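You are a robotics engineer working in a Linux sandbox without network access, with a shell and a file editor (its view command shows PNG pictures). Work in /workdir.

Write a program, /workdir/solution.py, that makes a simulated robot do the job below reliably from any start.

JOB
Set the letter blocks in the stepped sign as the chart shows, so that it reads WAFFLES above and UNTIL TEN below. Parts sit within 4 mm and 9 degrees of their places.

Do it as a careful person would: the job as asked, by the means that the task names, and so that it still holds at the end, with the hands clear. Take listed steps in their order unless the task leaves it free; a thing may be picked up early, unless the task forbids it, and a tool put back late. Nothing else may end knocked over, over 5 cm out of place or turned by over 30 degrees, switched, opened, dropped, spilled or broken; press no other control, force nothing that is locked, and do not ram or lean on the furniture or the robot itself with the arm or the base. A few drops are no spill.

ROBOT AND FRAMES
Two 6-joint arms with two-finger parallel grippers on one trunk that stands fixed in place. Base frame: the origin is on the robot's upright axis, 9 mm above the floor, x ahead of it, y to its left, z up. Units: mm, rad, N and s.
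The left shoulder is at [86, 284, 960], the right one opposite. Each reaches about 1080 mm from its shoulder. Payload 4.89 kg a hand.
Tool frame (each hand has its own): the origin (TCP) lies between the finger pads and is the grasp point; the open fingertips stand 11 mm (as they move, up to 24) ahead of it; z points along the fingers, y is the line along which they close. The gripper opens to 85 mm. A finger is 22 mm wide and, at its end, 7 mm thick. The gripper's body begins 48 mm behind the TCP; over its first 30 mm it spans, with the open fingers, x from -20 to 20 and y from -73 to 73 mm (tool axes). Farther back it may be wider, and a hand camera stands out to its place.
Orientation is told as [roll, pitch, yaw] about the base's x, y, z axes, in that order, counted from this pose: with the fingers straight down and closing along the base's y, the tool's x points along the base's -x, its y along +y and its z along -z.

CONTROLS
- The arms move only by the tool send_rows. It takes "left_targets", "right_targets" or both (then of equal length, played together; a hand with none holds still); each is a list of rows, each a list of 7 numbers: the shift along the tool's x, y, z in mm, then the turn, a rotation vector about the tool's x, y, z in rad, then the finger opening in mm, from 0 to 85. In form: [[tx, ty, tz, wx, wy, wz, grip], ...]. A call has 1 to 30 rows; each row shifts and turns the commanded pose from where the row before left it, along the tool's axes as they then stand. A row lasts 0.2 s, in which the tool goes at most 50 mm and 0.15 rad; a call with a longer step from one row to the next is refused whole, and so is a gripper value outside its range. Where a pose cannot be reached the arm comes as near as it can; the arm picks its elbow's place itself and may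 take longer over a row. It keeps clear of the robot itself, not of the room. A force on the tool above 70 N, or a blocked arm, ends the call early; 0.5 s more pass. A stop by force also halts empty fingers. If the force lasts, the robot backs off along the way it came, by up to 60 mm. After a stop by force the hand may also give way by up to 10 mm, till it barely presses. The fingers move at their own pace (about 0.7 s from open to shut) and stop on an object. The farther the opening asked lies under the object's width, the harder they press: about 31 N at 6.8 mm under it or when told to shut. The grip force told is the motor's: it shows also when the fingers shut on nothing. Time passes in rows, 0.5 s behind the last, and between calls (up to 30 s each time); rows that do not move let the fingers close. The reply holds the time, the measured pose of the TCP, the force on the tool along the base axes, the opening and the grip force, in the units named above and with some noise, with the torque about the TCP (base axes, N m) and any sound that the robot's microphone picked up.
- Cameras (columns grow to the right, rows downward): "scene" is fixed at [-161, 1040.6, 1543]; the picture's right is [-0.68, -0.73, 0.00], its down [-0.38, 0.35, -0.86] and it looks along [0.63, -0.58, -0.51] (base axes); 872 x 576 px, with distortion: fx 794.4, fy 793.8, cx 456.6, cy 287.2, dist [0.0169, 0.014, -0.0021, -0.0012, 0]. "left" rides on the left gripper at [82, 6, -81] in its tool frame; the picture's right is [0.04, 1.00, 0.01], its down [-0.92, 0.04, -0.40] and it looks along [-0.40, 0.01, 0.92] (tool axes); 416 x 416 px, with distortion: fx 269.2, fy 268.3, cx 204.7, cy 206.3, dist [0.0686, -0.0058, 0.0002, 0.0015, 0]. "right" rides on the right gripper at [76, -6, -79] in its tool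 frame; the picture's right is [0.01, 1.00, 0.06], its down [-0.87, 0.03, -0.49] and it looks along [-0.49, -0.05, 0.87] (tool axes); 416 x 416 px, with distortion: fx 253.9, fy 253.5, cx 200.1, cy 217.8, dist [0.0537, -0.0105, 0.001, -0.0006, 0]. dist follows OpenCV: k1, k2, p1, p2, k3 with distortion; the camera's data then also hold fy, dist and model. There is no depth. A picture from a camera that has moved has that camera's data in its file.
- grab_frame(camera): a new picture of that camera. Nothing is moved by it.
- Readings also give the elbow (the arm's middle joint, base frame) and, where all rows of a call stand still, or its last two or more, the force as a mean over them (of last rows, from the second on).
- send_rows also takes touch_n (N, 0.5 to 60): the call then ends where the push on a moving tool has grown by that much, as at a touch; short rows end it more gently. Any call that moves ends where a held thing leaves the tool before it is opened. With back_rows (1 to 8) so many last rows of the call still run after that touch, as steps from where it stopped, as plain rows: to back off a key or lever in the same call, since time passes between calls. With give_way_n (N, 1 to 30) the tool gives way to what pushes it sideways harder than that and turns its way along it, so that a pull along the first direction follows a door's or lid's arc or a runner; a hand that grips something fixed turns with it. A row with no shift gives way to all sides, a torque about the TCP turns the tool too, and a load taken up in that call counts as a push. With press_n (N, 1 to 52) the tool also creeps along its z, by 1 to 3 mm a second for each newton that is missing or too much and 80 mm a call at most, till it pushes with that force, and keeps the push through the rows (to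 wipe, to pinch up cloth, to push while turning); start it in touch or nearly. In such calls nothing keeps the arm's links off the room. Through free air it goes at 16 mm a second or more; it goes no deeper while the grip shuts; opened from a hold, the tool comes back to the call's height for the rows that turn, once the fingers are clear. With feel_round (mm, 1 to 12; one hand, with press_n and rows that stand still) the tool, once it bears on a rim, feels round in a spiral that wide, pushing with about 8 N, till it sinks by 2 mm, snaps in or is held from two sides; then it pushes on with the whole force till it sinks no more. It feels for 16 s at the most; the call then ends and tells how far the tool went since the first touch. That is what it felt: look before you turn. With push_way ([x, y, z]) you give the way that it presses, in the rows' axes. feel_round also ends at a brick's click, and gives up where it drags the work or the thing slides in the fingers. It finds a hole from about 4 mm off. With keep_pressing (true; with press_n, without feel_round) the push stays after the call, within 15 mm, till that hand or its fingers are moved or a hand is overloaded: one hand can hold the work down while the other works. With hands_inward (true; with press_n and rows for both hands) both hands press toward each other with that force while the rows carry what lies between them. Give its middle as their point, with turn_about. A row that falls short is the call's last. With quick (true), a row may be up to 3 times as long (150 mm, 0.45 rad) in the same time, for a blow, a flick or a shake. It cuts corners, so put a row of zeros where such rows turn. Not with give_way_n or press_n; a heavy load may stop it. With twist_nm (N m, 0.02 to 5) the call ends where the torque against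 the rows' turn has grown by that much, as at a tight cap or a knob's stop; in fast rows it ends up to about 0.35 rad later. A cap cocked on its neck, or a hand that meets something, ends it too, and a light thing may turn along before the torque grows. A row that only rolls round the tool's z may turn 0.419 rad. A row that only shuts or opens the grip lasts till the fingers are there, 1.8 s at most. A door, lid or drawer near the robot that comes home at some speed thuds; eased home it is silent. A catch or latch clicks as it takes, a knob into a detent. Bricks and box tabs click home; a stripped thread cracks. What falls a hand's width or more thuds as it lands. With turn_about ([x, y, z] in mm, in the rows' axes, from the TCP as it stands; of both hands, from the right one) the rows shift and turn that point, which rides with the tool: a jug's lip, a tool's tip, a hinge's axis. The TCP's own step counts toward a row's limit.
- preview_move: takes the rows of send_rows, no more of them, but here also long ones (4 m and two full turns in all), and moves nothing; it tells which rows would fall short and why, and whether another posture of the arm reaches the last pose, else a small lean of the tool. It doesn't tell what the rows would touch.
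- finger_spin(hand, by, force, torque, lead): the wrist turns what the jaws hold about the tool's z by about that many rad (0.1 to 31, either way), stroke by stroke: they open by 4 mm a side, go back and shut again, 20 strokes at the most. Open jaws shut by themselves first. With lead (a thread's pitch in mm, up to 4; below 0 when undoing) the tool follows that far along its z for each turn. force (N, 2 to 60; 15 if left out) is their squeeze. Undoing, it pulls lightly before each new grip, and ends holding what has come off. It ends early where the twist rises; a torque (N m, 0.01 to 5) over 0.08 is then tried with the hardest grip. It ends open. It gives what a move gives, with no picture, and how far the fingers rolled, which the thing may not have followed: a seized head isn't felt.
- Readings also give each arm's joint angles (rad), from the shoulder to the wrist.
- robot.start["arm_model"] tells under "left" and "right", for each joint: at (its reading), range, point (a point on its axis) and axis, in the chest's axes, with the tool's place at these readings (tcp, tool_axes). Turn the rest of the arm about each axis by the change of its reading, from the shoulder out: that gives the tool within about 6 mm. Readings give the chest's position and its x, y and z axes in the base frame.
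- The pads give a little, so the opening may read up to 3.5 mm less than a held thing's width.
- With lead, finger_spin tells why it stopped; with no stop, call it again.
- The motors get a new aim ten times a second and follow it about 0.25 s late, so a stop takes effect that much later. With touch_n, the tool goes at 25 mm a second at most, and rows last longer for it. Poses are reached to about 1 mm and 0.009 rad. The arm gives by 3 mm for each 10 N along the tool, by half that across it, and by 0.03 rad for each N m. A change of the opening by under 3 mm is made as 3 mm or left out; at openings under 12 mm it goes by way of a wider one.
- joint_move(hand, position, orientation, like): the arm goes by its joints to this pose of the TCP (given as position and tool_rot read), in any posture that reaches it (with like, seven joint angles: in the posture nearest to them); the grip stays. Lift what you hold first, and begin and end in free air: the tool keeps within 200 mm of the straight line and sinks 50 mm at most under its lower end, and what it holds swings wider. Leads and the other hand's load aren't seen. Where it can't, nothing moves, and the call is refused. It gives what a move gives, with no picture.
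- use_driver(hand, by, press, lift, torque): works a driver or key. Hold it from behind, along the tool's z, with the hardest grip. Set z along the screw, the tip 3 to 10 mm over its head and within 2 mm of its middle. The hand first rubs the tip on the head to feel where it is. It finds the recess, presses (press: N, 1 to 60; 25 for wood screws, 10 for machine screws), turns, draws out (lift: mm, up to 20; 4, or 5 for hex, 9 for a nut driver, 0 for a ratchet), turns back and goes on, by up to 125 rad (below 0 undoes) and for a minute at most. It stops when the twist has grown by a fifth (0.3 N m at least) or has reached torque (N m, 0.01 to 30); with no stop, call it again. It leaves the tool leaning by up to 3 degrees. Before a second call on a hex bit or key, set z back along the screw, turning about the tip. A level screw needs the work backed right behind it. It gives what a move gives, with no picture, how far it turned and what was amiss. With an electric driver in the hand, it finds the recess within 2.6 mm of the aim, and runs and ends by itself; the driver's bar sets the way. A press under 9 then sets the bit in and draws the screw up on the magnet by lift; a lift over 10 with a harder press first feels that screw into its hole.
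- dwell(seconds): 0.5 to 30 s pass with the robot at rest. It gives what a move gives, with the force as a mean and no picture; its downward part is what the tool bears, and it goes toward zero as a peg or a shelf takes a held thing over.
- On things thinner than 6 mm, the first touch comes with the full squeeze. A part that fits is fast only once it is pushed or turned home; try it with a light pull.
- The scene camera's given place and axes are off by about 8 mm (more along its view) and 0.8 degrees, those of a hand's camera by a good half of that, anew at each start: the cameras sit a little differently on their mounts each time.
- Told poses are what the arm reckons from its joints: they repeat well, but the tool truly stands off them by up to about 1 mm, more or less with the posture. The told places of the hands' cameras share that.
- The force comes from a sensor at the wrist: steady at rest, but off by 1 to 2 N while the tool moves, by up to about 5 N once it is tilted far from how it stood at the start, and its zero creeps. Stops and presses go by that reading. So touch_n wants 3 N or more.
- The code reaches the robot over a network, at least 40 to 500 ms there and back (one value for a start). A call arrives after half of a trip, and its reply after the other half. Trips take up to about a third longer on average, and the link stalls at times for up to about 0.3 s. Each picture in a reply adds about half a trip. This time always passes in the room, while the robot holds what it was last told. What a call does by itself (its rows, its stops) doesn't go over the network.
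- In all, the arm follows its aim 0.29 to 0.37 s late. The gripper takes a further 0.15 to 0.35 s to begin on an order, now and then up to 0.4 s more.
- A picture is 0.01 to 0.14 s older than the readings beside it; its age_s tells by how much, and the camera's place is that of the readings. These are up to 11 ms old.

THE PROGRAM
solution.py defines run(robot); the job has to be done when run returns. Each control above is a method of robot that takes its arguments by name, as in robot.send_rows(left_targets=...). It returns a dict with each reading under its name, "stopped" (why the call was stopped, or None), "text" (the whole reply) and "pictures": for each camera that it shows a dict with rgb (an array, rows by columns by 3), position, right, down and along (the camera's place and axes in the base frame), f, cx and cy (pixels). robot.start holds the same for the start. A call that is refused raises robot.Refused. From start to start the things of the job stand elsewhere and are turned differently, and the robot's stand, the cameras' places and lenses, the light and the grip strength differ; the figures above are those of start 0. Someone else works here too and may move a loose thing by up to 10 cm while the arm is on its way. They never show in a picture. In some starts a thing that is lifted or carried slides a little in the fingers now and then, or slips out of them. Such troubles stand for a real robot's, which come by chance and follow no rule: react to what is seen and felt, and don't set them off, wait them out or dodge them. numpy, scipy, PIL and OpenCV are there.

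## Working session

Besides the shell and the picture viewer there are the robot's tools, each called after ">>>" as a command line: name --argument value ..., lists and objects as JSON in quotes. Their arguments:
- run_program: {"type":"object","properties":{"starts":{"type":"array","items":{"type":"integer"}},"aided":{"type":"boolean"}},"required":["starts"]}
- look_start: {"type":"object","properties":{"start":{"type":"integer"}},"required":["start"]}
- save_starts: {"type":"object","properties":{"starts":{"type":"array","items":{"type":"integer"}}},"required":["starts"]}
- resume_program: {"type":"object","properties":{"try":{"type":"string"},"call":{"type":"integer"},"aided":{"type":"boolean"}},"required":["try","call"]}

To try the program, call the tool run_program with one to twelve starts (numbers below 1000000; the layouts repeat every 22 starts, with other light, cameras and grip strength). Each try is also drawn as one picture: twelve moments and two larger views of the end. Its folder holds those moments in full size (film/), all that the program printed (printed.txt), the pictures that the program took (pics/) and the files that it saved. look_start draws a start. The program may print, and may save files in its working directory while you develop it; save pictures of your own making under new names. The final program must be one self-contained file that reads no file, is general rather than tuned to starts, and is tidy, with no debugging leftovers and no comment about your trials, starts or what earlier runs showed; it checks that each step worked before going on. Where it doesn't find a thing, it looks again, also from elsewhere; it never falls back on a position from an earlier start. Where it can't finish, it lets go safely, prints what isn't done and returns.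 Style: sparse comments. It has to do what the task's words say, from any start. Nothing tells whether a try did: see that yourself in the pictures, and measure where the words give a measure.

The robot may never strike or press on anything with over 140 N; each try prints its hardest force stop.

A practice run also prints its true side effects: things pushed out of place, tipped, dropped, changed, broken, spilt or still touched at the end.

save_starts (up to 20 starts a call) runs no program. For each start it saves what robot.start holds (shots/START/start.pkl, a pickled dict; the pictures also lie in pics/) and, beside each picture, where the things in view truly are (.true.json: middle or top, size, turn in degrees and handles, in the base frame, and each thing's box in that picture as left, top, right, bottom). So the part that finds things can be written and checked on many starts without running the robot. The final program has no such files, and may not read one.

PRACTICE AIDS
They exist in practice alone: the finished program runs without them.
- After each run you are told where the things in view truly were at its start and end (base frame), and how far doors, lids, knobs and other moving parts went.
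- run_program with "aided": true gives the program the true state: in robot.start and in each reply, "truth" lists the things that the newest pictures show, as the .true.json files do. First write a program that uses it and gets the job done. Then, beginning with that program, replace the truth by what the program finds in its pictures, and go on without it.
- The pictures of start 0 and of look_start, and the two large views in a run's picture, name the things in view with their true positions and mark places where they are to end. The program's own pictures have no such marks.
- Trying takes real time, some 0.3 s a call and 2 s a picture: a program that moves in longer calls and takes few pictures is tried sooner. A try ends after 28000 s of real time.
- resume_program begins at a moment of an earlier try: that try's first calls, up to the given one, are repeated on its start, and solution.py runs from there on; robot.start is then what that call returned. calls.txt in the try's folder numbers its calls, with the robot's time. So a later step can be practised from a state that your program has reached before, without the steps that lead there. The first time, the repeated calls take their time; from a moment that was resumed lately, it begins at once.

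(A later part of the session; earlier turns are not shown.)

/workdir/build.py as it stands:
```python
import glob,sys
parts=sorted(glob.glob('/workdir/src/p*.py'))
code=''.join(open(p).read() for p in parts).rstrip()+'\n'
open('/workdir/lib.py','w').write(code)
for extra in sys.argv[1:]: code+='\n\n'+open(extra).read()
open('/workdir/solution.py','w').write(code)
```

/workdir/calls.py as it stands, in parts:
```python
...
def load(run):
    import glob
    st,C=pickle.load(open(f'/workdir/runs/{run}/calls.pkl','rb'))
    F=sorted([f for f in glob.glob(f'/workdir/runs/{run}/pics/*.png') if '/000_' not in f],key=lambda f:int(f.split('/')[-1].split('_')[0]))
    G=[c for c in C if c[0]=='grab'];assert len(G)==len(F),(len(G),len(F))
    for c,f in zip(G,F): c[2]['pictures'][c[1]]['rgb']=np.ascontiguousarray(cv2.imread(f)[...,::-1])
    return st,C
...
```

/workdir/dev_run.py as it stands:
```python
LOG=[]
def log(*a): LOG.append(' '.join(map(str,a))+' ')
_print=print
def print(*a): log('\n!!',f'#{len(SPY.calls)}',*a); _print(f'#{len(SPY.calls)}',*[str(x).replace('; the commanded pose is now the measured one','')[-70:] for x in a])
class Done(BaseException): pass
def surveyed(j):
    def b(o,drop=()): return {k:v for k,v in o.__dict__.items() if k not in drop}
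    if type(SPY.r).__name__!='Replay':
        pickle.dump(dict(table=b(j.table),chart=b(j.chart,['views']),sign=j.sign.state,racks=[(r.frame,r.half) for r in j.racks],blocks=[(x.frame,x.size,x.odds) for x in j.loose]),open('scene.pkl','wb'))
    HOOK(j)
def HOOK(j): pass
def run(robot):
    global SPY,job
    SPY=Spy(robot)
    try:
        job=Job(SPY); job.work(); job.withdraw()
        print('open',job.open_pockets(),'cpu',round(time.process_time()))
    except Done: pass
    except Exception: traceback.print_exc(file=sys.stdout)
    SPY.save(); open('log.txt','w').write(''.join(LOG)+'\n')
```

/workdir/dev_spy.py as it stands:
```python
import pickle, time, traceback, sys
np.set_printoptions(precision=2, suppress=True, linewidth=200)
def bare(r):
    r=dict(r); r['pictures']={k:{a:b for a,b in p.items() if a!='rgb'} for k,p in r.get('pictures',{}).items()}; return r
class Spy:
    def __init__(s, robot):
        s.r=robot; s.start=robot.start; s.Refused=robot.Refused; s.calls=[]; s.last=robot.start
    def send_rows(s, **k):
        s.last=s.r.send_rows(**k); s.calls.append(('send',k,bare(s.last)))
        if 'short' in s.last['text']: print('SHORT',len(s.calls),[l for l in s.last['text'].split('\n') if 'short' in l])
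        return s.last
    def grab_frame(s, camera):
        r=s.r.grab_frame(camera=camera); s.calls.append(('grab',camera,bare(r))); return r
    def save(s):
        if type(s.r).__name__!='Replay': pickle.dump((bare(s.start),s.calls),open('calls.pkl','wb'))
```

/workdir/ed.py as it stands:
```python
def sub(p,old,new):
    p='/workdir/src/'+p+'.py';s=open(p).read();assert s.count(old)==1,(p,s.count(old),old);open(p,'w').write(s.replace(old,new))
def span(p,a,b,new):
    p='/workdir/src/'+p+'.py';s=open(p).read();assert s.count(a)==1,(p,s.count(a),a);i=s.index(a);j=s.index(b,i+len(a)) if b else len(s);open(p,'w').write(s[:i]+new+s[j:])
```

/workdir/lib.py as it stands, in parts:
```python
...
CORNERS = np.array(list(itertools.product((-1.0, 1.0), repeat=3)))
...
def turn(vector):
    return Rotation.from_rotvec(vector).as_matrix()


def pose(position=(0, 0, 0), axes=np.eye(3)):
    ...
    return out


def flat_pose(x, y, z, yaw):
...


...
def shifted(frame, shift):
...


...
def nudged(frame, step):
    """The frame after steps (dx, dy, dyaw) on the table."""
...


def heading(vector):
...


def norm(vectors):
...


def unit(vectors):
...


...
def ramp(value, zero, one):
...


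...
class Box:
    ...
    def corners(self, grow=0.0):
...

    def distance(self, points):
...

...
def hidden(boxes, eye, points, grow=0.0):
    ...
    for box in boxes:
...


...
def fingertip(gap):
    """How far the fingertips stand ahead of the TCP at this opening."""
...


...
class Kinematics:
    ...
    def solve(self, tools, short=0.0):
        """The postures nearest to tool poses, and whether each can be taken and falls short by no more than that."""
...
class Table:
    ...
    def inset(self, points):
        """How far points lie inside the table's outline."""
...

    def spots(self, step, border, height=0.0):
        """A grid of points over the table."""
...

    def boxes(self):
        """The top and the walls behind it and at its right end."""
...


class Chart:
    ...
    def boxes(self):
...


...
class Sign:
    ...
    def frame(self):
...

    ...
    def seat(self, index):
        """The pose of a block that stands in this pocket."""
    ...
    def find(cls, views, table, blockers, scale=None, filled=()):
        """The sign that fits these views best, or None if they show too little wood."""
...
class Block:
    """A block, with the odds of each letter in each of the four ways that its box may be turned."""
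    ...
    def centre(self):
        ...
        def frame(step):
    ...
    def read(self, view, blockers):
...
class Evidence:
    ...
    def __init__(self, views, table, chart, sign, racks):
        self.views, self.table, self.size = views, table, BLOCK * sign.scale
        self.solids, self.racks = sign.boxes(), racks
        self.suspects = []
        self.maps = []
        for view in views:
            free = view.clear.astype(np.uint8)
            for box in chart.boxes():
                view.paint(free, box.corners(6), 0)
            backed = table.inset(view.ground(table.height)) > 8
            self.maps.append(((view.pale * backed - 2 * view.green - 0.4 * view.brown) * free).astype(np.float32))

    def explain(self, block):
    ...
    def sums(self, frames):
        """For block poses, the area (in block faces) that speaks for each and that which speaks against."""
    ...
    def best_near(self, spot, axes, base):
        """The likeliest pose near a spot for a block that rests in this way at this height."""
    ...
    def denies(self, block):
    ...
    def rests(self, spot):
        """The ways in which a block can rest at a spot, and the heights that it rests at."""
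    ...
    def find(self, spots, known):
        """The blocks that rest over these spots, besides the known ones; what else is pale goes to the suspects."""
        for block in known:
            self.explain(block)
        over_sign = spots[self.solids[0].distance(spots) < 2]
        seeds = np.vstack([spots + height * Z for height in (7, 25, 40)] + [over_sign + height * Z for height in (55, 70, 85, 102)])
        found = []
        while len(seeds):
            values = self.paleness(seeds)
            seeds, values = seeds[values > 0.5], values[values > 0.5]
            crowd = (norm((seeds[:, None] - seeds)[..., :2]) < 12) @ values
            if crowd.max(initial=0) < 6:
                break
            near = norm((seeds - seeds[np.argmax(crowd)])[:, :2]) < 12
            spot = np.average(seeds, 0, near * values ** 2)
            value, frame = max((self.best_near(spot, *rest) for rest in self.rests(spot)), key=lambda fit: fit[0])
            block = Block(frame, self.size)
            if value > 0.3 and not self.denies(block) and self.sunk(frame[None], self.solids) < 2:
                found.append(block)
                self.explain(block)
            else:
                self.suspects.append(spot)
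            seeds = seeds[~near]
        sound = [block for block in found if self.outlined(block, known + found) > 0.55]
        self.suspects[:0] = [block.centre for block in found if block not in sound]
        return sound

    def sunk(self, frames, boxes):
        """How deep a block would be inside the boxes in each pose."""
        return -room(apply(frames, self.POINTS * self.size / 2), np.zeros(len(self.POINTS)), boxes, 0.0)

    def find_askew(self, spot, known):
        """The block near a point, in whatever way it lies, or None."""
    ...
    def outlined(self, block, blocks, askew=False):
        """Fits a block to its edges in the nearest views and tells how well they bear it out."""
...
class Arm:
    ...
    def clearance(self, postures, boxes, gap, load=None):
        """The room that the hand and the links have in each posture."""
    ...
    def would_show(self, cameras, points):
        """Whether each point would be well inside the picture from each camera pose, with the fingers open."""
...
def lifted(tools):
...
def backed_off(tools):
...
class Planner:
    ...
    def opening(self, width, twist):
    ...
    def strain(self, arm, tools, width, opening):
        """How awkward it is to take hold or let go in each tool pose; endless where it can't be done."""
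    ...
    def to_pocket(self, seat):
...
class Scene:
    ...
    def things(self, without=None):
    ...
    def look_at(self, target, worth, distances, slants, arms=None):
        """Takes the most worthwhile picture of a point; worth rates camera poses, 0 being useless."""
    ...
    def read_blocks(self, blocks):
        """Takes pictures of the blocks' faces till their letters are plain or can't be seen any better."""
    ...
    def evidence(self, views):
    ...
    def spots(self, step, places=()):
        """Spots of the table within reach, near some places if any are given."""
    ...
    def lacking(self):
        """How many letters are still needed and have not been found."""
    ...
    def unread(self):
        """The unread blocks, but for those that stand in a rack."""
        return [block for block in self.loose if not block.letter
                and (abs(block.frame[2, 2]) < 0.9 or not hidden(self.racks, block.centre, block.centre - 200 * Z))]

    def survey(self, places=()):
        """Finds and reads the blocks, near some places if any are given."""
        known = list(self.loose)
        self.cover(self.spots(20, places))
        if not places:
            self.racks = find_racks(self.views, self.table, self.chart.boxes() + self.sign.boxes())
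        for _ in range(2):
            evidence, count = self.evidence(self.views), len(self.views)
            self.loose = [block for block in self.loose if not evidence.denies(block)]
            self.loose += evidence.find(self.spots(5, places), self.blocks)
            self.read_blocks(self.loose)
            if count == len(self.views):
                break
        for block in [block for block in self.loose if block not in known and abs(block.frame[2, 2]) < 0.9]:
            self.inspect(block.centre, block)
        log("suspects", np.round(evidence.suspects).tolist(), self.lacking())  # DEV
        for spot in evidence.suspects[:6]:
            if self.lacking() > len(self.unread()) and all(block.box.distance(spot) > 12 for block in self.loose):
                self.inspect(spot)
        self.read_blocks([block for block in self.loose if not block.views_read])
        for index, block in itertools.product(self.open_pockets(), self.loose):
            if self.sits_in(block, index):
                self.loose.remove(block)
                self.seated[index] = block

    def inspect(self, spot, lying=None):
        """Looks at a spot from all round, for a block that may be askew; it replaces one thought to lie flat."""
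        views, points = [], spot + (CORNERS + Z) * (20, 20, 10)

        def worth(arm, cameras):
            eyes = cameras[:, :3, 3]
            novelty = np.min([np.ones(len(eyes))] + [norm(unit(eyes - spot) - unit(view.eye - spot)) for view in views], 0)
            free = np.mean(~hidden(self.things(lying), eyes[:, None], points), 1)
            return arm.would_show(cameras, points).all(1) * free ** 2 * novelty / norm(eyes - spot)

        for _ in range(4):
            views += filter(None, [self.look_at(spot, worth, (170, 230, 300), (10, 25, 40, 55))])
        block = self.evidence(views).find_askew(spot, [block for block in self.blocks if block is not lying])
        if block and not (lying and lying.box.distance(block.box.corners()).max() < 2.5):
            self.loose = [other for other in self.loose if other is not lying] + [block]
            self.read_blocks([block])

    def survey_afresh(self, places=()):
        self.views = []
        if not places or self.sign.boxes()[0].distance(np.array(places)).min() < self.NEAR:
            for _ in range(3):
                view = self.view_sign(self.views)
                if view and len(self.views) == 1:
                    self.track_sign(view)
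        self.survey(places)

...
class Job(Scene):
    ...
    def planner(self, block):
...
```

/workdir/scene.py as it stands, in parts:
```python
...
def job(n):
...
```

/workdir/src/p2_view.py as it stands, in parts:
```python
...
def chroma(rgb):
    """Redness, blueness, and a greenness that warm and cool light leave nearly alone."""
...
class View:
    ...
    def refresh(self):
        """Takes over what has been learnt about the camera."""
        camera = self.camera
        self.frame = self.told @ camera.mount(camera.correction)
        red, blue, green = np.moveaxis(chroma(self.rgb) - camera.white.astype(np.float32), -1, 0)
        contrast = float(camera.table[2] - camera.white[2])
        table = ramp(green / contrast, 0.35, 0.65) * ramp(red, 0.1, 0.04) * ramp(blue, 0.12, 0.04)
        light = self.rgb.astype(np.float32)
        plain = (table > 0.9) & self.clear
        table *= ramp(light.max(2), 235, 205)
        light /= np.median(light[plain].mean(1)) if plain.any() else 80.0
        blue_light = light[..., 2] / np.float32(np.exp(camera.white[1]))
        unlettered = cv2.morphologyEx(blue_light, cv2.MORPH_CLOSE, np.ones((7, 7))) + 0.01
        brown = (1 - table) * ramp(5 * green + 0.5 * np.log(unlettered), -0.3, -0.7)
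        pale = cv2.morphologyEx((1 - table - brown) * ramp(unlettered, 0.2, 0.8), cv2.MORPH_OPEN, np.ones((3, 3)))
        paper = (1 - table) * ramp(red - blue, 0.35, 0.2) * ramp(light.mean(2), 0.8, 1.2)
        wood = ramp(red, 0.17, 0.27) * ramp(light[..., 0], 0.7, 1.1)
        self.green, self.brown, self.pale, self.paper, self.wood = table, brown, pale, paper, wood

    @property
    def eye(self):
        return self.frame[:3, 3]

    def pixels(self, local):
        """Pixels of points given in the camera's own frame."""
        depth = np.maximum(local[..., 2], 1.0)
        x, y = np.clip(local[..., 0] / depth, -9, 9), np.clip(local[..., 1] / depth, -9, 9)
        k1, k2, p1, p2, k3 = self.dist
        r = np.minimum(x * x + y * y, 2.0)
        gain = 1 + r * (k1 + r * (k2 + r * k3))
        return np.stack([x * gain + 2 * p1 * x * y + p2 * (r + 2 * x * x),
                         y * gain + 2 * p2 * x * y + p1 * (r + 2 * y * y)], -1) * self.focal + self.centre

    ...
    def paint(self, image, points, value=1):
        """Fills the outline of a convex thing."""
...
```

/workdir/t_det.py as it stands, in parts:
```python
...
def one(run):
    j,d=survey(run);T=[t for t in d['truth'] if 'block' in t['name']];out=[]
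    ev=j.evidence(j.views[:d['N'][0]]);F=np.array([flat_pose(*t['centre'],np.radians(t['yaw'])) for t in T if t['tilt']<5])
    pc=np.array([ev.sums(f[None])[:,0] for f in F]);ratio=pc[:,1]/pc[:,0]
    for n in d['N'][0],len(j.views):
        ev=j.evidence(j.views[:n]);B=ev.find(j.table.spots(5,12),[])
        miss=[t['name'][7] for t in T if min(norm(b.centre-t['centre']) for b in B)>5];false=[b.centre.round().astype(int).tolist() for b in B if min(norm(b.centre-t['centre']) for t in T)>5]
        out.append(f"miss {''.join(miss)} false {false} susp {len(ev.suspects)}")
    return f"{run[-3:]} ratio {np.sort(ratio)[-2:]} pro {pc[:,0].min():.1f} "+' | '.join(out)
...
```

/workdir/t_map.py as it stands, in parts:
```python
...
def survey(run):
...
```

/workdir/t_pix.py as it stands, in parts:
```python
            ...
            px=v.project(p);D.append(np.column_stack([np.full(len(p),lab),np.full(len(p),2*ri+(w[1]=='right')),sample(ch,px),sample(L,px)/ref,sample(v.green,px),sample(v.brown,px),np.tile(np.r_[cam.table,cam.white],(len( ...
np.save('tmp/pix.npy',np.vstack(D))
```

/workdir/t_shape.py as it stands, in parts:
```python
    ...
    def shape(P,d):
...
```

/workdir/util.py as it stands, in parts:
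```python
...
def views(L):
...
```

View /workdir/tmp/m.png

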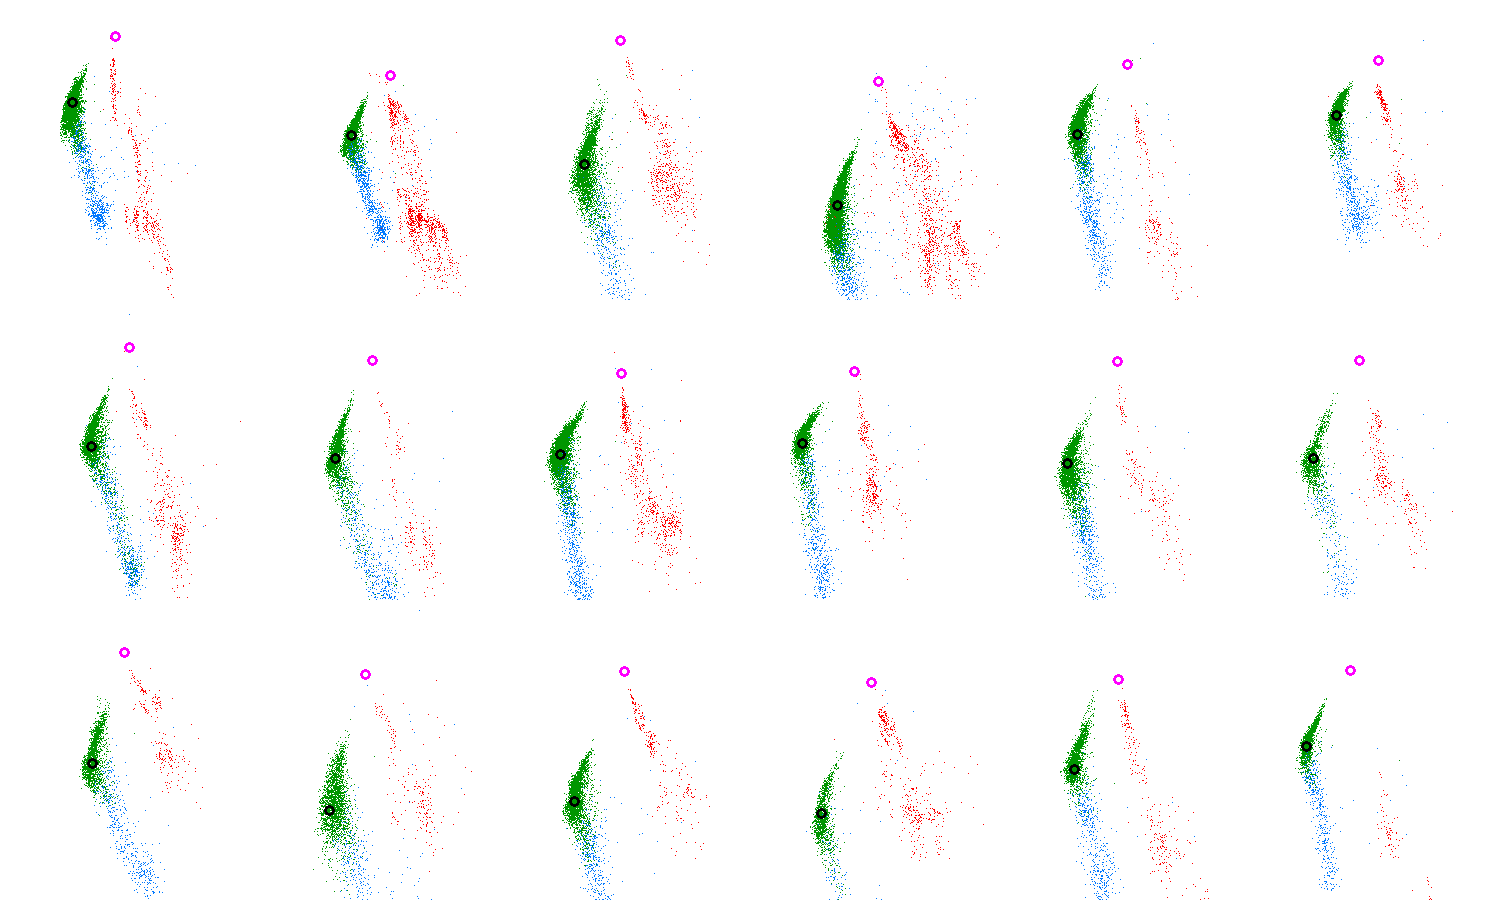

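```bash
cd /workdir && cat > t_x.py <<'E'
import numpy as np
from scipy.optimize import minimize
np.set_printoptions(precision=3,suppress=True,linewidth=200)
D=np.load('tmp/pix.npy');y=D[:,0];c=D[:,1].astype(int);r,b,L=D[:,2],D[:,3],np.log(D[:,5]+.02);tr,tb,wr,wb=D[:,8],D[:,9],D[:,11],D[:,12]
w=np.zeros(len(y))
for k in set(c):
    for l in(0,1): m=(c==k)&(y==l);w[m]=1/max(m.sum(),100)*(3 if l==0 else 1)
def rep(name,g):
    e=np.array([[(1-g)[(c==k)&(y==0)].mean(),g[(c==k)&(y==1)].mean()] for k in set(c)]);print(name,'table->non',e[:,0].mean().round(3),e[:,0].max().round(3),'block->table',e[:,1].mean().round(3),e[:,1].max().round(3))
rep('old',D[:,6])
for name,F in dict(A=[wr-tr,b-tb,1+0*r],B=[wr-tr,b-tb,wb-tb,1+0*r],C=[wr-tr,b-tb,L,1+0*r],D=[wr-tr,np.minimum(b-tb,0),1+0*r],E=[wr-tr,np.minimum(b-tb,0),np.minimum(L,0),1+0*r],F=[wr-tr,np.minimum(b-tb,0),np.minimum(L,0),np.maximum(b-tb,0),np.maximum(L,0),wb-tb,1+0*r],G=[wr-tr,np.minimum(b-tb,0),L,1+0*r]).items():
    F=np.array(F).T
    def loss(p): return (w*np.abs((1-y)-1/(1+np.exp((r-tr-F@p)/0.012)))).sum()
    p=minimize(loss,np.r_[0,-.1,np.zeros(F.shape[1]-3),.09]).x;rep(f'{name} {p}',np.clip(.5-(r-tr-F@p)/0.04,0,1))
print(np.percentile(wr-tr,[0,10,50,90,100]))
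E
python3 t_x.py 2>&1 | grep -v Warn
```

```text
old table->non 0.02 0.089 block->table 0.014 0.108
A [ 0.177 -0.229  0.11 ] table->non 0.008 0.054 block->table 0.009 0.123
B [ 0.239 -0.251  0.376 -0.01 ] table->non 0.006 0.024 block->table 0.006 0.04
C [ 0.18  -0.168 -0.029  0.111] table->non 0.007 0.053 block->table 0.011 0.081
D [ 0.157 -0.323  0.087] table->non 0.008 0.042 block->table 0.011 0.143
E [ 0.187 -0.26  -0.036  0.079] table->non 0.006 0.038 block->table 0.012 0.085
F [ 0.212 -0.24  -0.019 -0.146 -0.015  0.318  0.002] table->non 0.005 0.02 block->table 0.007 0.03
G [ 0.164 -0.234 -0.032  0.094] table->non 0.006 0.041 block->table 0.011 0.085
[0.079 0.118 0.154 0.216 0.298]
```

```bash
cd /workdir && python3 - <<'E'
from ed import *
span('p2_view','        red, blue, green = np.moveaxis','        blue_light =','''        colours = chroma(self.rgb)
        red, blue, green = np.moveaxis(colours - camera.white.astype(np.float32), -1, 0)
        warmth = (colours - camera.table) @ np.float32((1, 0.25, 0)) - float((camera.white - camera.table) @ (0.24, 0.34, 0))
        light = self.rgb.astype(np.float32)
        table = ramp(warmth, 0.02, -0.02) * ramp(red, 0.14, 0.08) * ramp(blue, 0.08, 0) * ramp(light.max(2), 235, 205)
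        plain = (table > 0.9) & self.clear
        light /= np.median(light[plain].mean(1)) if plain.any() else 80.0
''')
sub('p5_blocks','''            free = view.clear.astype(np.uint8)
            for box in chart.boxes():
                view.paint(free, box.corners(6), 0)
''','''            free, wooden = view.clear.astype(np.uint8), np.zeros(view.clear.shape, np.uint8)
            for box in chart.boxes():
                view.paint(free, box.corners(6), 0)
            for box in self.solids + racks:
                view.paint(wooden, box.corners())
''')
sub('p5_blocks','0.4 * view.brown)','0.4 * view.brown * wooden)')
s=open('t_det.py').read()
s=s.replace("false=[b.centre.round().astype(int).tolist() for b in B if min(norm(b.centre-t['centre']) for t in T)>5]","false=[b.centre.round().astype(int).tolist() for b in B if min(norm(b.centre-t['centre']) for t in T)>5 and b.centre[2]<j.table.height+27]").replace('''f"miss''','''f"n{len(B)} miss''')
open('t_det.py','w').write(s)
E
python3 build.py dev_spy.py dev_run.py; time OMP_NUM_THREADS=1 python3 t_det.py
```

```text
112 ratio [0.27 0.42] pro 1.1 n18 miss  false [] susp 2 | n16 miss  false [] susp 9
116 ratio [0.22 0.31] pro 0.8 n18 miss  false [] susp 1 | n18 miss  false [] susp 4
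117 ratio [0.26 0.41] pro 1.0 n17 miss  false [] susp 19 | n18 miss  false [] susp 7
113 ratio [0.41 0.48] pro 1.2 n18 miss  false [] susp 1 | n17 miss  false [] susp 15
115 ratio [0.3  0.31] pro 0.7 n17 miss  false [] susp 17 | n17 miss  false [] susp 8
124 ratio [0.61 0.74] pro 0.7 n17 miss t false [] susp 1 | n14 miss fwti false [] susp 10
125 ratio [0.34 0.37] pro 1.1 n18 miss  false [] susp 2 | n18 miss  false [] susp 2
123 ratio [0.24 0.29] pro 0.9 n18 miss  false [] susp 14 | n18 miss  false [] susp 29
125 ratio [0.37 0.41] pro 0.9 n18 miss  false [] susp 1 | n18 miss  false [] susp 1
126 ratio [0.28 0.32] pro 1.1 n18 miss  false [] susp 0 | n18 miss  false [] susp 0
127 ratio [0.23 0.33] pro 0.8 n18 miss  false [] susp 15 | n18 miss  false [] susp 7
128 ratio [0.49 0.57] pro 0.7 n18 miss  false [] susp 13 | n18 miss  false [] susp 8
129 ratio [0.15 0.19] pro 1.0 n18 miss  false [] susp 30 | n18 miss  false [] susp 25
130 ratio [0.39 0.42] pro 1.3 n18 miss  false [] susp 2 | n18 miss  false [] susp 1
131 ratio [0.26 0.3 ] pro 0.9 n18 miss  false [] susp 0 | n18 miss  false [] susp 0
132 ratio [0.23 0.27] pro 0.7 n18 miss  false [] susp 0 | n18 miss  false [] susp 0
134 ratio [0.79 0.81] pro 0.9 n16 miss nfn false [[810, 178, 757]] susp 6 | n10 miss faneuemh false [] susp 16
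135 ratio [0.43 0.95] pro 1.0 n18 miss  false [] susp 6 | n16 miss ns false [] susp 13
136 ratio [0.34 0.39] pro 1.1 n17 miss e false [] susp 1 | n18 miss  false [] susp 0
139 ratio [0.53 0.58] pro 1.0 n18 miss  false [] susp 20 | n18 miss  false [] susp 20
145 ratio [0.25 0.39] pro 0.8 n18 miss  false [] susp 19 | n18 miss  false [] susp 27
real	4m19.293s
user	8m23.550s
sys	0m6.188s
```

```bash
cd /workdir && python3 t_bad.py 135 128 134 139 124
```

```text
(no output)
```

View /workdir/tmp/m.png

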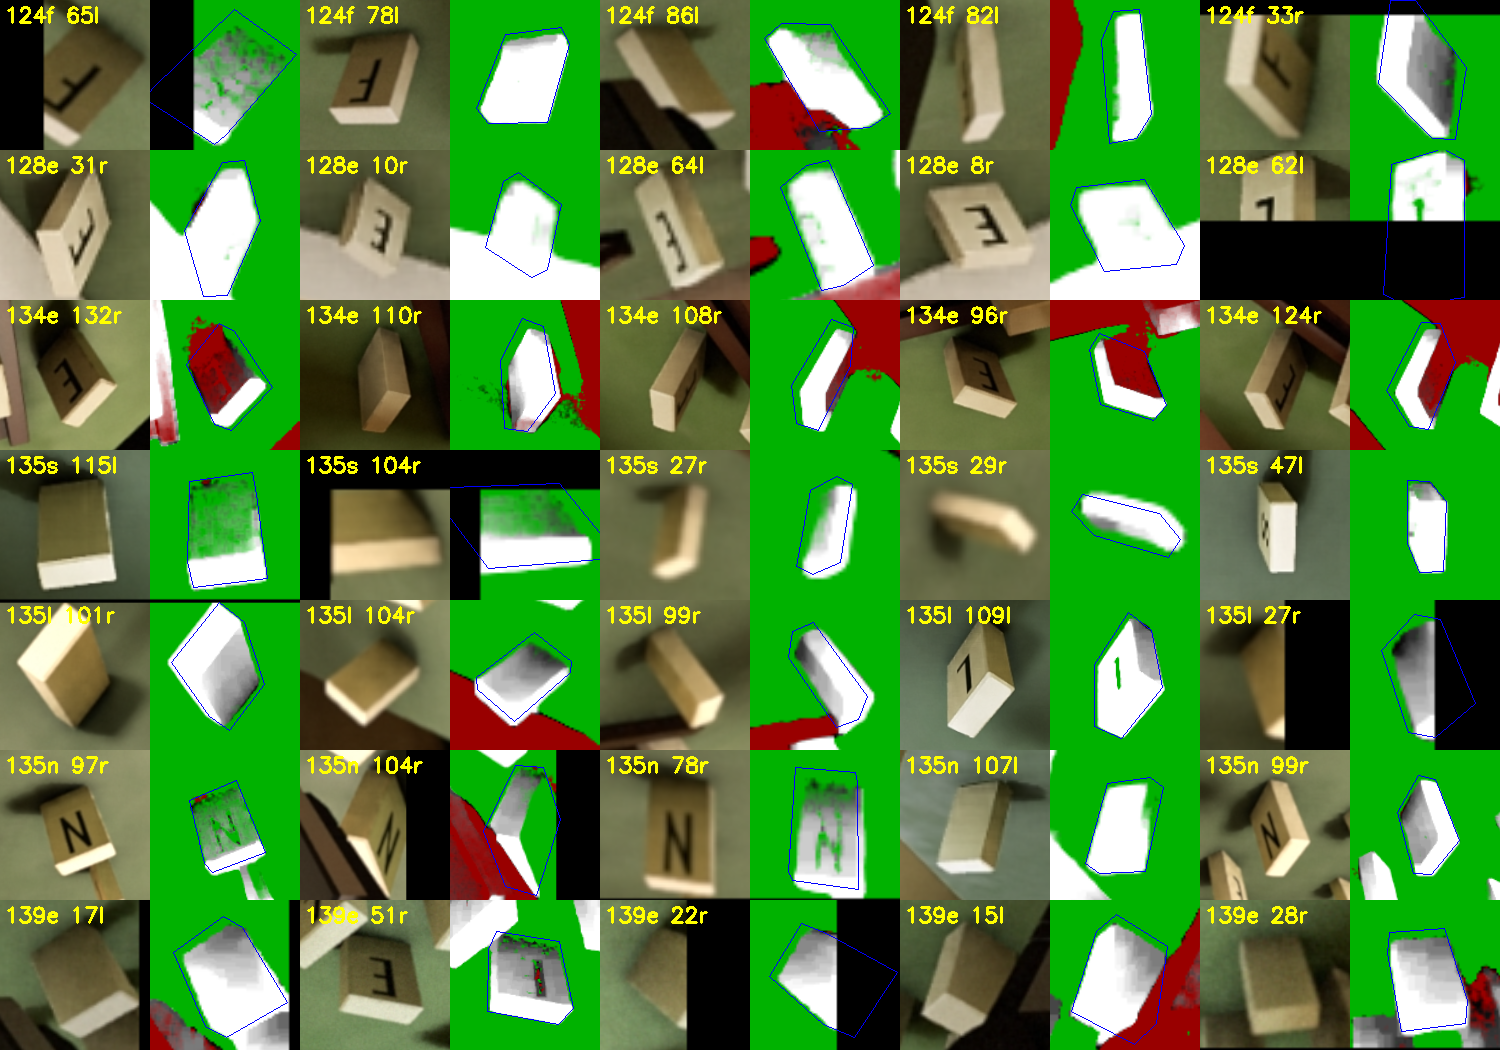

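```bash
cd /workdir && python3 - <<'E'
from ed import *
sub('p2_view','''= table, brown, pale, paper, wood
''','''= table, brown, pale, paper, wood
        # In the shade, blocks take on the table's colour.
        self.bare = cv2.erode(table * ramp(colours[..., 1] - camera.table[1], -0.36, -0.12).clip(0.25), np.ones((3, 3)))
''')
sub('p5_blocks','2 * view.green','2 * view.bare')
E
python3 build.py dev_spy.py dev_run.py; time OMP_NUM_THREADS=1 python3 t_det.py
```

```text
112 ratio [0.04 0.07] pro 1.2 n18 miss  false [] susp 2 | n16 miss  false [] susp 6
116 ratio [0.03 0.04] pro 0.8 n18 miss  false [] susp 1 | n18 miss  false [] susp 4
117 ratio [0.07 0.16] pro 1.1 n17 miss  false [] susp 21 | n18 miss  false [] susp 8
113 ratio [0.11 0.15] pro 1.3 n18 miss  false [] susp 2 | n18 miss  false [] susp 15
115 ratio [0.06 0.08] pro 0.7 n17 miss  false [] susp 20 | n18 miss  false [] susp 10
124 ratio [0.14 0.25] pro 0.8 n17 miss t false [] susp 1 | n17 miss t false [] susp 2
125 ratio [0.07 0.07] pro 1.2 n18 miss  false [] susp 3 | n18 miss  false [] susp 3
123 ratio [0.07 0.07] pro 0.9 n18 miss  false [] susp 17 | n18 miss  false [] susp 34
125 ratio [0.1  0.11] pro 1.0 n18 miss  false [] susp 1 | n18 miss  false [] susp 1
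126 ratio [0.12 0.15] pro 1.1 n18 miss  false [] susp 0 | n18 miss  false [] susp 0
127 ratio [0.03 0.04] pro 0.9 n18 miss  false [] susp 19 | n18 miss  false [] susp 13
128 ratio [0.1 0.1] pro 0.8 n18 miss  false [] susp 15 | n18 miss  false [] susp 8
129 ratio [0.03 0.06] pro 1.1 n18 miss  false [] susp 27 | n18 miss  false [] susp 27
130 ratio [0.11 0.13] pro 1.4 n18 miss  false [] susp 4 | n18 miss  false [] susp 5
131 ratio [0.06 0.06] pro 0.9 n18 miss  false [] susp 1 | n18 miss  false [] susp 0
132 ratio [0.04 0.05] pro 0.7 n18 miss  false [] susp 1 | n18 miss  false [] susp 0
134 ratio [0.42 0.47] pro 0.9 n17 miss nh false [[810, 178, 757]] susp 2 | n14 miss uemh false [] susp 8
135 ratio [0.11 0.17] pro 1.1 n18 miss  false [] susp 6 | n18 miss  false [] susp 8
136 ratio [0.07 0.1 ] pro 1.2 n16 miss fe false [] susp 2 | n18 miss  false [] susp 0
139 ratio [0.23 0.31] pro 1.1 n18 miss  false [] susp 24 | n18 miss  false [] susp 23
145 ratio [0.09 0.13] pro 0.9 n18 miss  false [] susp 20 | n18 miss  false [] susp 29
real	4m52.136s
user	9m19.125s
sys	0m9.461s
```

```bash
cd /workdir && python3 - <<'E'
from ed import *
span('p5_blocks','            value, frame = max((self.best_near','            else:\n                self.suspects.append','''            fits = sorted((self.best_near(spot, *rest) for rest in self.rests(spot)), key=lambda fit: -fit[0])
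            for block in (Block(frame, self.size) for value, frame in fits if value > 0.3):
                if (not self.denies(block) and self.sunk(block.frame[None], self.solids) < 2
                        and self.outlined(block, known + found) > 0.45):
                    found.append(block)
                    self.explain(block)
                    break
''')
E
python3 build.py dev_spy.py dev_run.py; cat > t_x.py <<'E'
from t_map import *
for run in ('021_start136','015_start117','016_start115'):
    j,d=survey(run);T=[t for t in d['truth'] if 'block' in t['name']];ev=j.evidence(j.views[:d['N'][0]]);B=ev.find(j.table.spots(5,12),[])
    print(run,len(B),np.sort([ev.outlined(b,B) for b in B])[:4],np.round(ev.suspects[:4]).tolist())
    for t in T:
        if min(norm(b.centre-t['centre']) for b in B)>5:
            b=Block(flat_pose(*t['centre'],np.radians(t['yaw'])),ev.size);e=j.evidence(ev.views);print(t['name'],t['centre'],t['yaw'],e.sums(b.frame[None]).ravel(),e.outlined(b,B),[(round(v,1),f[:3,3]) for v,f in (e.best_near(b.centre,*r) for r in e.rests(b.centre))])
E
python3 t_x.py
```

```text
021_start136 17 [0.6  0.63 0.66 0.67] [[890.0, 367.0, 758.0]]
letter e block [891.0, 365.0, 760.0] -73.0 [2.91 0.29] 0.660619574141365 [(2.9, array([889.69, 365.99, 758.44])), (0.7, array([901.56, 364.74, 740.6 ])), (1.6, array([895.94, 363.49, 750.51]))]
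015_start117 17 [0.67 0.7  0.7  0.72] [[793.0, -227.0, 760.0], [737.0, -99.0, 760.0], [665.0, 228.0, 813.0], [675.0, 246.0, 808.0]]
016_start115 18 [0.69 0.69 0.69 0.71] [[740.0, -425.0, 768.0], [761.0, -438.0, 770.0], [817.0, -235.0, 808.0], [764.0, -416.0, 768.0]]
```

```bash
cd /workdir && python3 - <<'E'
from ed import *
span('p5_blocks','        sound = [block for','    def sunk','''        return found

''')
sub('p5_blocks','known + found) > 0.45','known + found) > 0.4')
sub('p7_job','''        for block in [block for block in self.loose if block not in known and abs(block.frame[2, 2]) < 0.9]:
            self.inspect(block.centre, block)
        log("suspects", np.round(evidence.suspects).tolist(), self.lacking())  # DEV
        for spot in evidence.suspects[:6]:
''','''        for block in [block for block in self.loose if block not in known]:
            log(f"{evidence.outlined(block, self.blocks):.2f}"[1:])  # DEV
            if evidence.outlined(block, self.blocks) < 0.55 or abs(block.frame[2, 2]) < 0.9:
                self.inspect(block.centre, block)
        log("susp", len(evidence.suspects), self.lacking())  # DEV
        for spot in evidence.suspects[:8]:
''')
span('p7_job','    def inspect','    def survey_afresh','''    def inspect(self, spot, supposed=None):
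        """Looks at a spot from all round, for a block that may be askew, and corrects what was supposed there."""
        views, points = [], spot + (CORNERS + Z) * (20, 20, 10)

        def worth(arm, cameras):
            eyes = cameras[:, :3, 3]
            novelty = np.min([np.ones(len(eyes))] + [norm(unit(eyes - spot) - unit(view.eye - spot)) for view in views], 0)
            free = np.mean(~hidden(self.things(supposed), eyes[:, None], points), 1)
            return arm.would_show(cameras, points).all(1) * free ** 2 * novelty / norm(eyes - spot)

        for _ in range(4):
            views += filter(None, [self.look_at(spot, worth, (170, 230, 300), (10, 25, 40, 55))])
        evidence = self.evidence(views)
        block = evidence.find_askew(spot, [block for block in self.blocks if block is not supposed])
        if supposed:
            if supposed.box.distance(block.box.corners()).max() < 2.5 if block else (
                    not views or evidence.outlined(supposed, self.blocks) > 0.45):
                return
            self.loose.remove(supposed)
        if block:
            self.loose.append(block)
            self.read_blocks([block])

''')
E
python3 build.py dev_spy.py dev_run.py; OMP_NUM_THREADS=1 python3 t_det.py 112 117 123 124 129 135 136 139 145; cat t_why.py scene.py; python3 t_surv.py 021
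```

```text
112 ratio [0.04 0.07] pro 1.2 n18 miss  false [] susp 2 | n19 miss  false [] susp 8
117 ratio [0.07 0.16] pro 1.1 n20 miss  false [[793, -227, 760], [737, -100, 760], [731, -131, 760]] susp 19 | n18 miss  false [] susp 8
124 ratio [0.14 0.25] pro 0.8 n18 miss t false [[762, 508, 744]] susp 0 | n18 miss t false [[759, 506, 744]] susp 1
123 ratio [0.07 0.07] pro 0.9 n18 miss  false [] susp 16 | n18 miss  false [] susp 34
129 ratio [0.03 0.06] pro 1.1 n20 miss  false [[752, 473, 763], [735, 424, 763]] susp 25 | n18 miss  false [] susp 27
135 ratio [0.11 0.17] pro 1.1 n18 miss  false [] susp 6 | n18 miss  false [] susp 8
136 ratio [0.07 0.1 ] pro 1.2 n18 miss  false [] susp 0 | n18 miss  false [] susp 0
139 ratio [0.23 0.31] pro 1.1 n18 miss  false [] susp 24 | n18 miss  false [] susp 24
145 ratio [0.09 0.13] pro 0.9 n18 miss  false [] susp 20 | n18 miss  false [] susp 29
from scene import *
import sys
j=job(int(sys.argv[1]));j.sign_lost=False
b=max((b for b in j.loose if b.letter==sys.argv[2]),key=lambda b:b.centre[0]);P=j.planner(b);print(b.centre)
for arm in j.arms:
  for tw in (0,.25,-.25,.5,-.5,.75,-.75):
    for g,w,c in zip(P.grips,P.widths,P.grip_costs):
        t=(nudged(b.frame,tw*Z)@g)[None]
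        if t[0,2,2]>-.3 or (tw and c): continue
        p,f=arm.shape.solve(t,8)
        if not f[0]: continue
        sh=next(s for s in np.arange(-60,9,.5) if arm.shape.solve(t,s)[1][0]);o=P.opening(w,tw)
        cl=np.array([arm.clearance(p,[x],o)[:,0] for x in P.boxes[arm]])
        print(arm.name,tw,w.round(),c,'tilt',round(np.degrees(np.arccos(-t[0,2,2]))),'short',sh,p[0].round(2),cl.min(0).round(),cl.argmin(0),P.strain(arm,t,w,o).round(1))
import pickle,glob
from util import *
import lib
from lib import *
lib.log=lambda *a:None
class Stub:
    class Refused(Exception): pass
    def __init__(s,n): s.start=start(n)
    def grab_frame(s,camera): return {'pictures':{camera:s.start['pictures'][camera]}}
def job(n):
    S=pickle.load(open(f'/workdir/scenes/{n}.pkl','rb'))
    j=Job(Stub(n%22))
    j.table=Table.__new__(Table);j.table.__dict__=S['table'];j.chart=Chart.__new__(Chart);j.chart.__dict__=S['chart']
    j.sign=Sign(S['sign']);j.racks=[Box(*r) for r in S['racks']]
    for f,s,o in S['blocks']:
        b=Block(f,s);b.odds=o;j.loose.append(b)
    return j
132 sign [-0.7 -0.7] tab [ 700. 1200.] 14 racks 2 err 1.9 [('H', [773.0, -96.0, 760.0]), ('M', [845.0, -143.0, 760.0]), ('P', [596.0, 543.0, 760.0])]
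134 sign [-0.2  0.4] tab [ 700. 1200.] -1 racks 2 err 2.2 MISS e[672.0, -313.0, 756.0] MISS h[726.0, -307.0, 762.0] []
135 sign [-0.8  0.1] tab [ 700. 1200.] 13 racks 2 err 1.9 MISS n[711.0, 208.0, 754.0] MISS f[1016.0, 526.0, 754.0] MISS s[886.0, 634.0, 754.0] MISS l[625.0, 406.0, 754.0] MISS a[727.0, -150.0, 754.0] []
136 sign [-0.1 -0.3] tab [ 700. 1200.] 34 racks 2 err 2.7 MISS n[354.0, 674.0, 825.0] MISS n[764.0, 354.0, 840.0] [('M', [866.0, 157.0, 764.0]), ('H', [774.0, 173.0, 764.0]), ('P', [405.0, 725.0, 764.0])]
139 sign [ 0.3 -1.2] tab [ 700. 1200.] 2 racks 2 err 2.0 None=n[1054.0, -150.0, 764.0]y118.0 lead0.0 MISS u[956.0, 130.0, 828.0] MISS u[947.0, 297.0, 843.0] MISS u[947.0, 297.0, 797.0] [('P', [746.0, 525.0, 771.0]), ('H', [733.0, -176.0, 771.0]), ('M', [802.0, -234.0, 771.0])]
145 sign [-1.   0.2] tab [ 700. 1200.] 3 racks 2 err 2.1 None=i[1018.0, -210.0, 755.0]y57.0 lead0.0 [('H', [796.0, -186.0, 762.0]), ('P', [797.0, 504.0, 762.0]), ('M', [857.0, -257.0, 762.0])]
```

```bash
cd /workdir && python3 - <<'E'
from ed import *
sub('p5_blocks','known + found) > 0.4)','known + found) > (0.4 if block.upright else 0.55))')
sub('p5_blocks','''    @property
    def lead(self):''','''    @property
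    def upright(self):
        return abs(self.frame[2, 2]) > 0.9

    @property
    def lead(self):''')
sub('p7_job','or abs(block.frame[2, 2]) < 0.9:','or not block.upright:')
sub('p7_job','(abs(block.frame[2, 2]) < 0.9 or not hidden(self.racks, block.centre, block.centre - 200 * Z))','not (block.upright and hidden(self.racks, block.centre, block.centre - 200 * Z))')
E
python3 build.py dev_spy.py dev_run.py; python3 t_why.py 135 I | awk 'NR%2==1' | cut -c1-130 | head -20; echo; python3 t_why.py 125 I | grep -v inf | head -3;  grep -o "#[0-9]* I3[^s]*" runs/020_start125/log.txt runs/021_start135/log.txt; python3 - <<'E'
from scene import *
for n in (113,125,135):
    j=job(n);b=[b for b in j.loose if b.letter=='I'][0];print(n,b.centre,np.degrees(heading(b.frame[:3,0])),j.table.height,j.sign.scale,j.arms[1].shape.shoulder,j.arms[1].shape.span,j.table.inset(b.centre))
E
```

```text
[1072.447  -88.652  755.043]
right 0 11.0 0.4 tilt 38 short 5.5 [ 0.09  1.59  0.11 -0.55  0.38  0.55] [  5. -61.] [0 2] [inf]
right 0 11.0 0.4 tilt 45 short -6.5 [ 0.07  1.55  0.28 -0.66  0.46  0.51] [  4. -73.] [0 2] [inf]
right 0 11.0 0.4 tilt 53 short -11.5 [ 0.06  1.55  0.36 -0.79  0.53  0.46] [-11. -83.] [0 2] [inf]
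right 0 11.0 0.4 tilt 60 short -10.0 [ 0.05  1.61  0.34 -0.92  0.59  0.4 ] [-29. -93.] [0 2] [inf]
right 0 11.0 0.4 tilt 68 short -1.5 [ 0.04  1.74  0.17 -1.07  0.65  0.32] [ -45. -101.] [0 2] [inf]
right 0 11.0 0.0 tilt 45 short 0.0 [ 0.08  1.59  0.12 -0.67  0.45  0.51] [ 19. -69.] [23  2] [inf]
right 0 11.0 0.0 tilt 53 short -7.5 [ 0.07  1.55  0.3  -0.79  0.52  0.46] [ 12. -80.] [0 2] [inf]
right 0 11.0 0.0 tilt 60 short -7.5 [ 0.05  1.59  0.3  -0.93  0.59  0.4 ] [ -4. -89.] [0 2] [inf]
right -0.25 11.0 0.0 tilt 38 short 4.0 [ 0.14  1.57  0.11 -0.62  0.22  0.29] [  6. -25.] [23  2] [inf]
right -0.25 11.0 0.0 tilt 45 short -10.5 [ 0.13  1.5   0.35 -0.75  0.26  0.27] [ -5. -32.] [23  2] [inf]
right -0.25 11.0 0.0 tilt 53 short -19.0 [ 0.12  1.49  0.45 -0.88  0.3   0.24] [-10. -38.] [23  2] [inf]
right -0.25 11.0 0.0 tilt 60 short -20.5 [ 0.11  1.52  0.47 -1.01  0.33  0.2 ] [ -9. -43.] [23  2] [inf]
right -0.5 11.0 0.0 tilt 45 short -11.0 [ 0.18  1.49  0.35 -0.78  0.05  0.05] [1. 9.] [26  2] [inf]
right -0.5 11.0 0.0 tilt 60 short -21.5 [ 0.17  1.52  0.48 -1.05  0.06  0.04] [-18.   2.] [30 30] [inf]
right -0.75 11.0 0.0 tilt 53 short -8.5 [ 0.24  1.55  0.32 -0.9  -0.19 -0.15] [-2.  2.] [30 25] [inf]

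[942.357 213.845 762.837]
left 0 30.0 1.0 tilt 30 short -60.0 [-0.2   1.12  0.97 -0.36  0.39 -2.34] [ 6. 40.] [0 0] [0.6]
left 0 30.0 1.0 tilt 38 short -60.0 [-0.23  1.14  1.02 -0.45  0.5  -2.36] [ 3. 40.] [16  0] [0.8]
runs/020_start125/log.txt:#124 I3 l c0.2 w11 t1 tw0.0 F 
113 [1071.752  -88.705  754.454] -136.2838669914666 731.8866228281574 0.9403165611219534 [  60.  -419.8  960. ] 815.8778345655335 214.00148790062394
125 [942.357 213.845 762.837] -51.53627533049954 740.4003729887863 0.9348476907407209 [  60.  -420.1  959.9] 815.8143946573068 341.1878600747704
135 [1072.447  -88.652  755.043] -137.1466897769853 732.5506239317433 0.9371657782589934 [  60.  -419.8  960. ] 815.8778345655335 217.6152034431086Exception ignored on flushing sys.stdout:
BrokenPipeError: [Errno 32] Broken pipe
```

```bash
cd /workdir && cat > t_x.py <<'E'
from scene import *
import sys
np.set_printoptions(precision=2,suppress=True,linewidth=200)
j=job(int(sys.argv[1]));j.sign_lost=False;b=max((b for b in j.loose if b.letter==sys.argv[2]),key=lambda b:b.centre[0])
j.loose=[x for x in j.loose if x is b or x.letter in 'PHM'];P=j.planner(b);size=b.size
for arm in j.arms:
 for off,dep in ((0,20),(0,15),(8,20),(8,16),(14,20)):
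  R=[]
  for tw in np.arange(-7,8)/8:
    T=[];K=[]
    for tilt in np.radians(np.arange(-60,61,3.75)):
        along=turn(tilt*Y)@-Z;ac=np.cross(Y,along);tip=size/2*Z+along*(dep-7*abs(tilt))-off*np.sign(along[0])*X
        for f in(1,-1): T.append(nudged(b.frame,tw*Z)@pose(tip-fingertip(size[1])*along,np.column_stack([f*ac,f*Y,along])));K.append((tw,round(np.degrees(tilt)),f))
    c=P.strain(arm,np.array(T),size[1],P.opening(size[1],tw));R+=[(float(k[0]),abs(k[1])*k[2]) for k,x in zip(K,c) if np.isfinite(x)]
  if R: print(arm.name,off,dep,R[:24])
E
python3 t_x.py 135 I; python3 t_x.py 113 I; cat dev_twist.py | head -30
```

```text
right 0 20 [(-0.625, -45), (-0.5, -45)]
right 0 15 [(-0.625, -45), (-0.5, -41), (-0.5, -45)]
right 8 20 [(-0.875, 53), (-0.625, -41), (-0.5, -41)]
right 8 16 [(-0.875, 49), (-0.875, -49), (-0.875, 53), (-0.75, -45), (-0.625, -41), (-0.5, -38), (-0.5, -41)]
right 14 20 [(-0.875, 49), (-0.875, -49), (-0.875, 53), (-0.75, -41), (-0.625, -38), (-0.5, -38)]
right 0 20 [(-0.625, -45), (-0.5, -45)]
right 0 15 [(-0.75, -45), (-0.625, -45), (-0.5, -41), (-0.5, -45)]
right 8 20 [(-0.875, 53), (-0.625, -41), (-0.5, -41)]
right 8 16 [(-0.875, 49), (-0.875, -49), (-0.875, 53), (-0.75, -41), (-0.75, -45), (-0.625, -41), (-0.5, -38), (-0.5, -41)]
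right 14 20 [(-0.875, 45), (-0.875, -45), (-0.875, 49), (-0.875, 53), (-0.75, -41), (-0.625, -38), (-0.5, -38)]
def HOOK(j):
    used=[]
    for tw in (0.375,0.5,0.625,0.75,0.875,1.0):
        best=None
        for b in j.loose:
            if b in used or b.letter in ('P','H','M'): continue
            P=j.planner(b)
            for arm in j.arms:
                for t in (tw,-tw):
                    c=P.costs(arm,nudged(b.frame,t*Z)[None],(P.grip_costs==0)&(abs(P.grips[:,2,2]+.707)<.02),t)[0]
                    if best is None or c.min()<best[0]: best=(c.min(),b,arm,t,P.grips[c.argmin()],P.opening(b.size[1],t))
        c,b,arm,t,g,o=best;used.append(b)
        j.reach(arm,backed_off(nudged(b.frame,t*Z)@g),o);j.sight(b,arm.look())
        tool=nudged(b.frame,t*Z)@g;near=shifted(tool,-28*tool[:3,2])
        met=arm.send(arm.line(near,5)+arm.line(tool,5,near),touch_n=6);G=[]
        for _ in range(4): arm.set_grip(SHUT);G.append(arm.gap)
        arm.look();f=arm.force
        arm.send(arm.line(shifted(tool,20*Z)));G.append(arm.gap);arm.send([arm.tool]*20);G.append(arm.gap)
        arm.send(arm.line(tool,5),touch_n=4)
        j.let_go(arm,o);arm.look()
        _print(b.letter,arm.name,t,round(c,1),met,G,f)
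    raise Done
```

```bash
cd /workdir && cat > t_y.py <<'E'
from scene import *
np.set_printoptions(precision=2,suppress=True,linewidth=200)
j=job(135);j.sign_lost=False;b=[b for b in j.loose if b.letter=='I'][0];arm=j.arms[1]
P=j.planner(b);print([(i,x.frame[:3,3].round().tolist()) for i,x in enumerate(P.boxes[arm]) if i in(23,25,26,30)],[(x.letter,x.centre.round().tolist()) for x in j.loose if x.centre[1]<100])
j.loose=[x for x in j.loose if x is b or x.letter in 'PHM'];P=j.planner(b)
m=P.to_pocket(j.sign.seat(3));print(m and (m.cost,m.twist,m.goal[:3,3]))
for g,w,c in zip(P.grips,P.widths,P.grip_costs):
    t=(nudged(b.frame,-.5*Z)@g)[None];o=P.opening(w,.5)
    if c==0 and abs(t[0,2,2]+.707)<.01 and arm.shape.solve(t)[1][0]:
        print(g[:3,3],P.strain(arm,t,w,o))
        for poses,gap in ((t,o),(t,w),(shifted(t,20*Z),w),(shifted(t,-25*t[:,:3,2]),o),(lifted(t),w),(backed_off(t),o)):
            p=arm.shape.solve(poses)[0];cl=np.array([arm.clearance(p,[x],gap)[:,0] for x in P.boxes[arm]]);print('  ',cl.min(0),cl.argmin(0),end='')
        print()
E
python3 t_y.py; grep -o "#[0-9]* [A-Za-z]*[0-9N][a-z0-9]* [lr]" runs/021_start135/log.txt | tr '\n' ' '
```

```text
[(23, [921.0, -166.0, 755.0]), (25, [822.0, -79.0, 761.0]), (26, [902.0, -114.0, 761.0]), (30, [885.0, -59.0, 740.0])] [('E', [862.0, 75.0, 755.0]), ('I', [1072.0, -89.0, 755.0]), ('L', [1007.0, 51.0, 755.0]), ('N', [921.0, -166.0, 755.0]), ('H', [822.0, -79.0, 761.0]), ('M', [902.0, -114.0, 761.0]), ('U', [759.0, -63.0, 755.0])]
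(np.float64(11.303477605233741), np.float64(-0.75), array([706.43, 218.37, 755.04]))
[12.61  0.   29.56] [inf]
   [1.35 9.21] [19  2]   [1.35 9.21] [19  2]   [11.27  9.21] [19  2]   [-0.68  9.01] [19  2]   [40.    9.21] [0 2]   [36.36  8.69] [19  2]
#118 N8 r #131 N8 l #145 E7 l #158 T6 l #171 L4 l #182 L4 l #195 T2 l #206 T2 l #219 U0 l #430 S15 l #443 E14 l #456 L13 l #469 F12 l #482 F11 l #493 F11 l #506 A10 l #520 W9 l 
```

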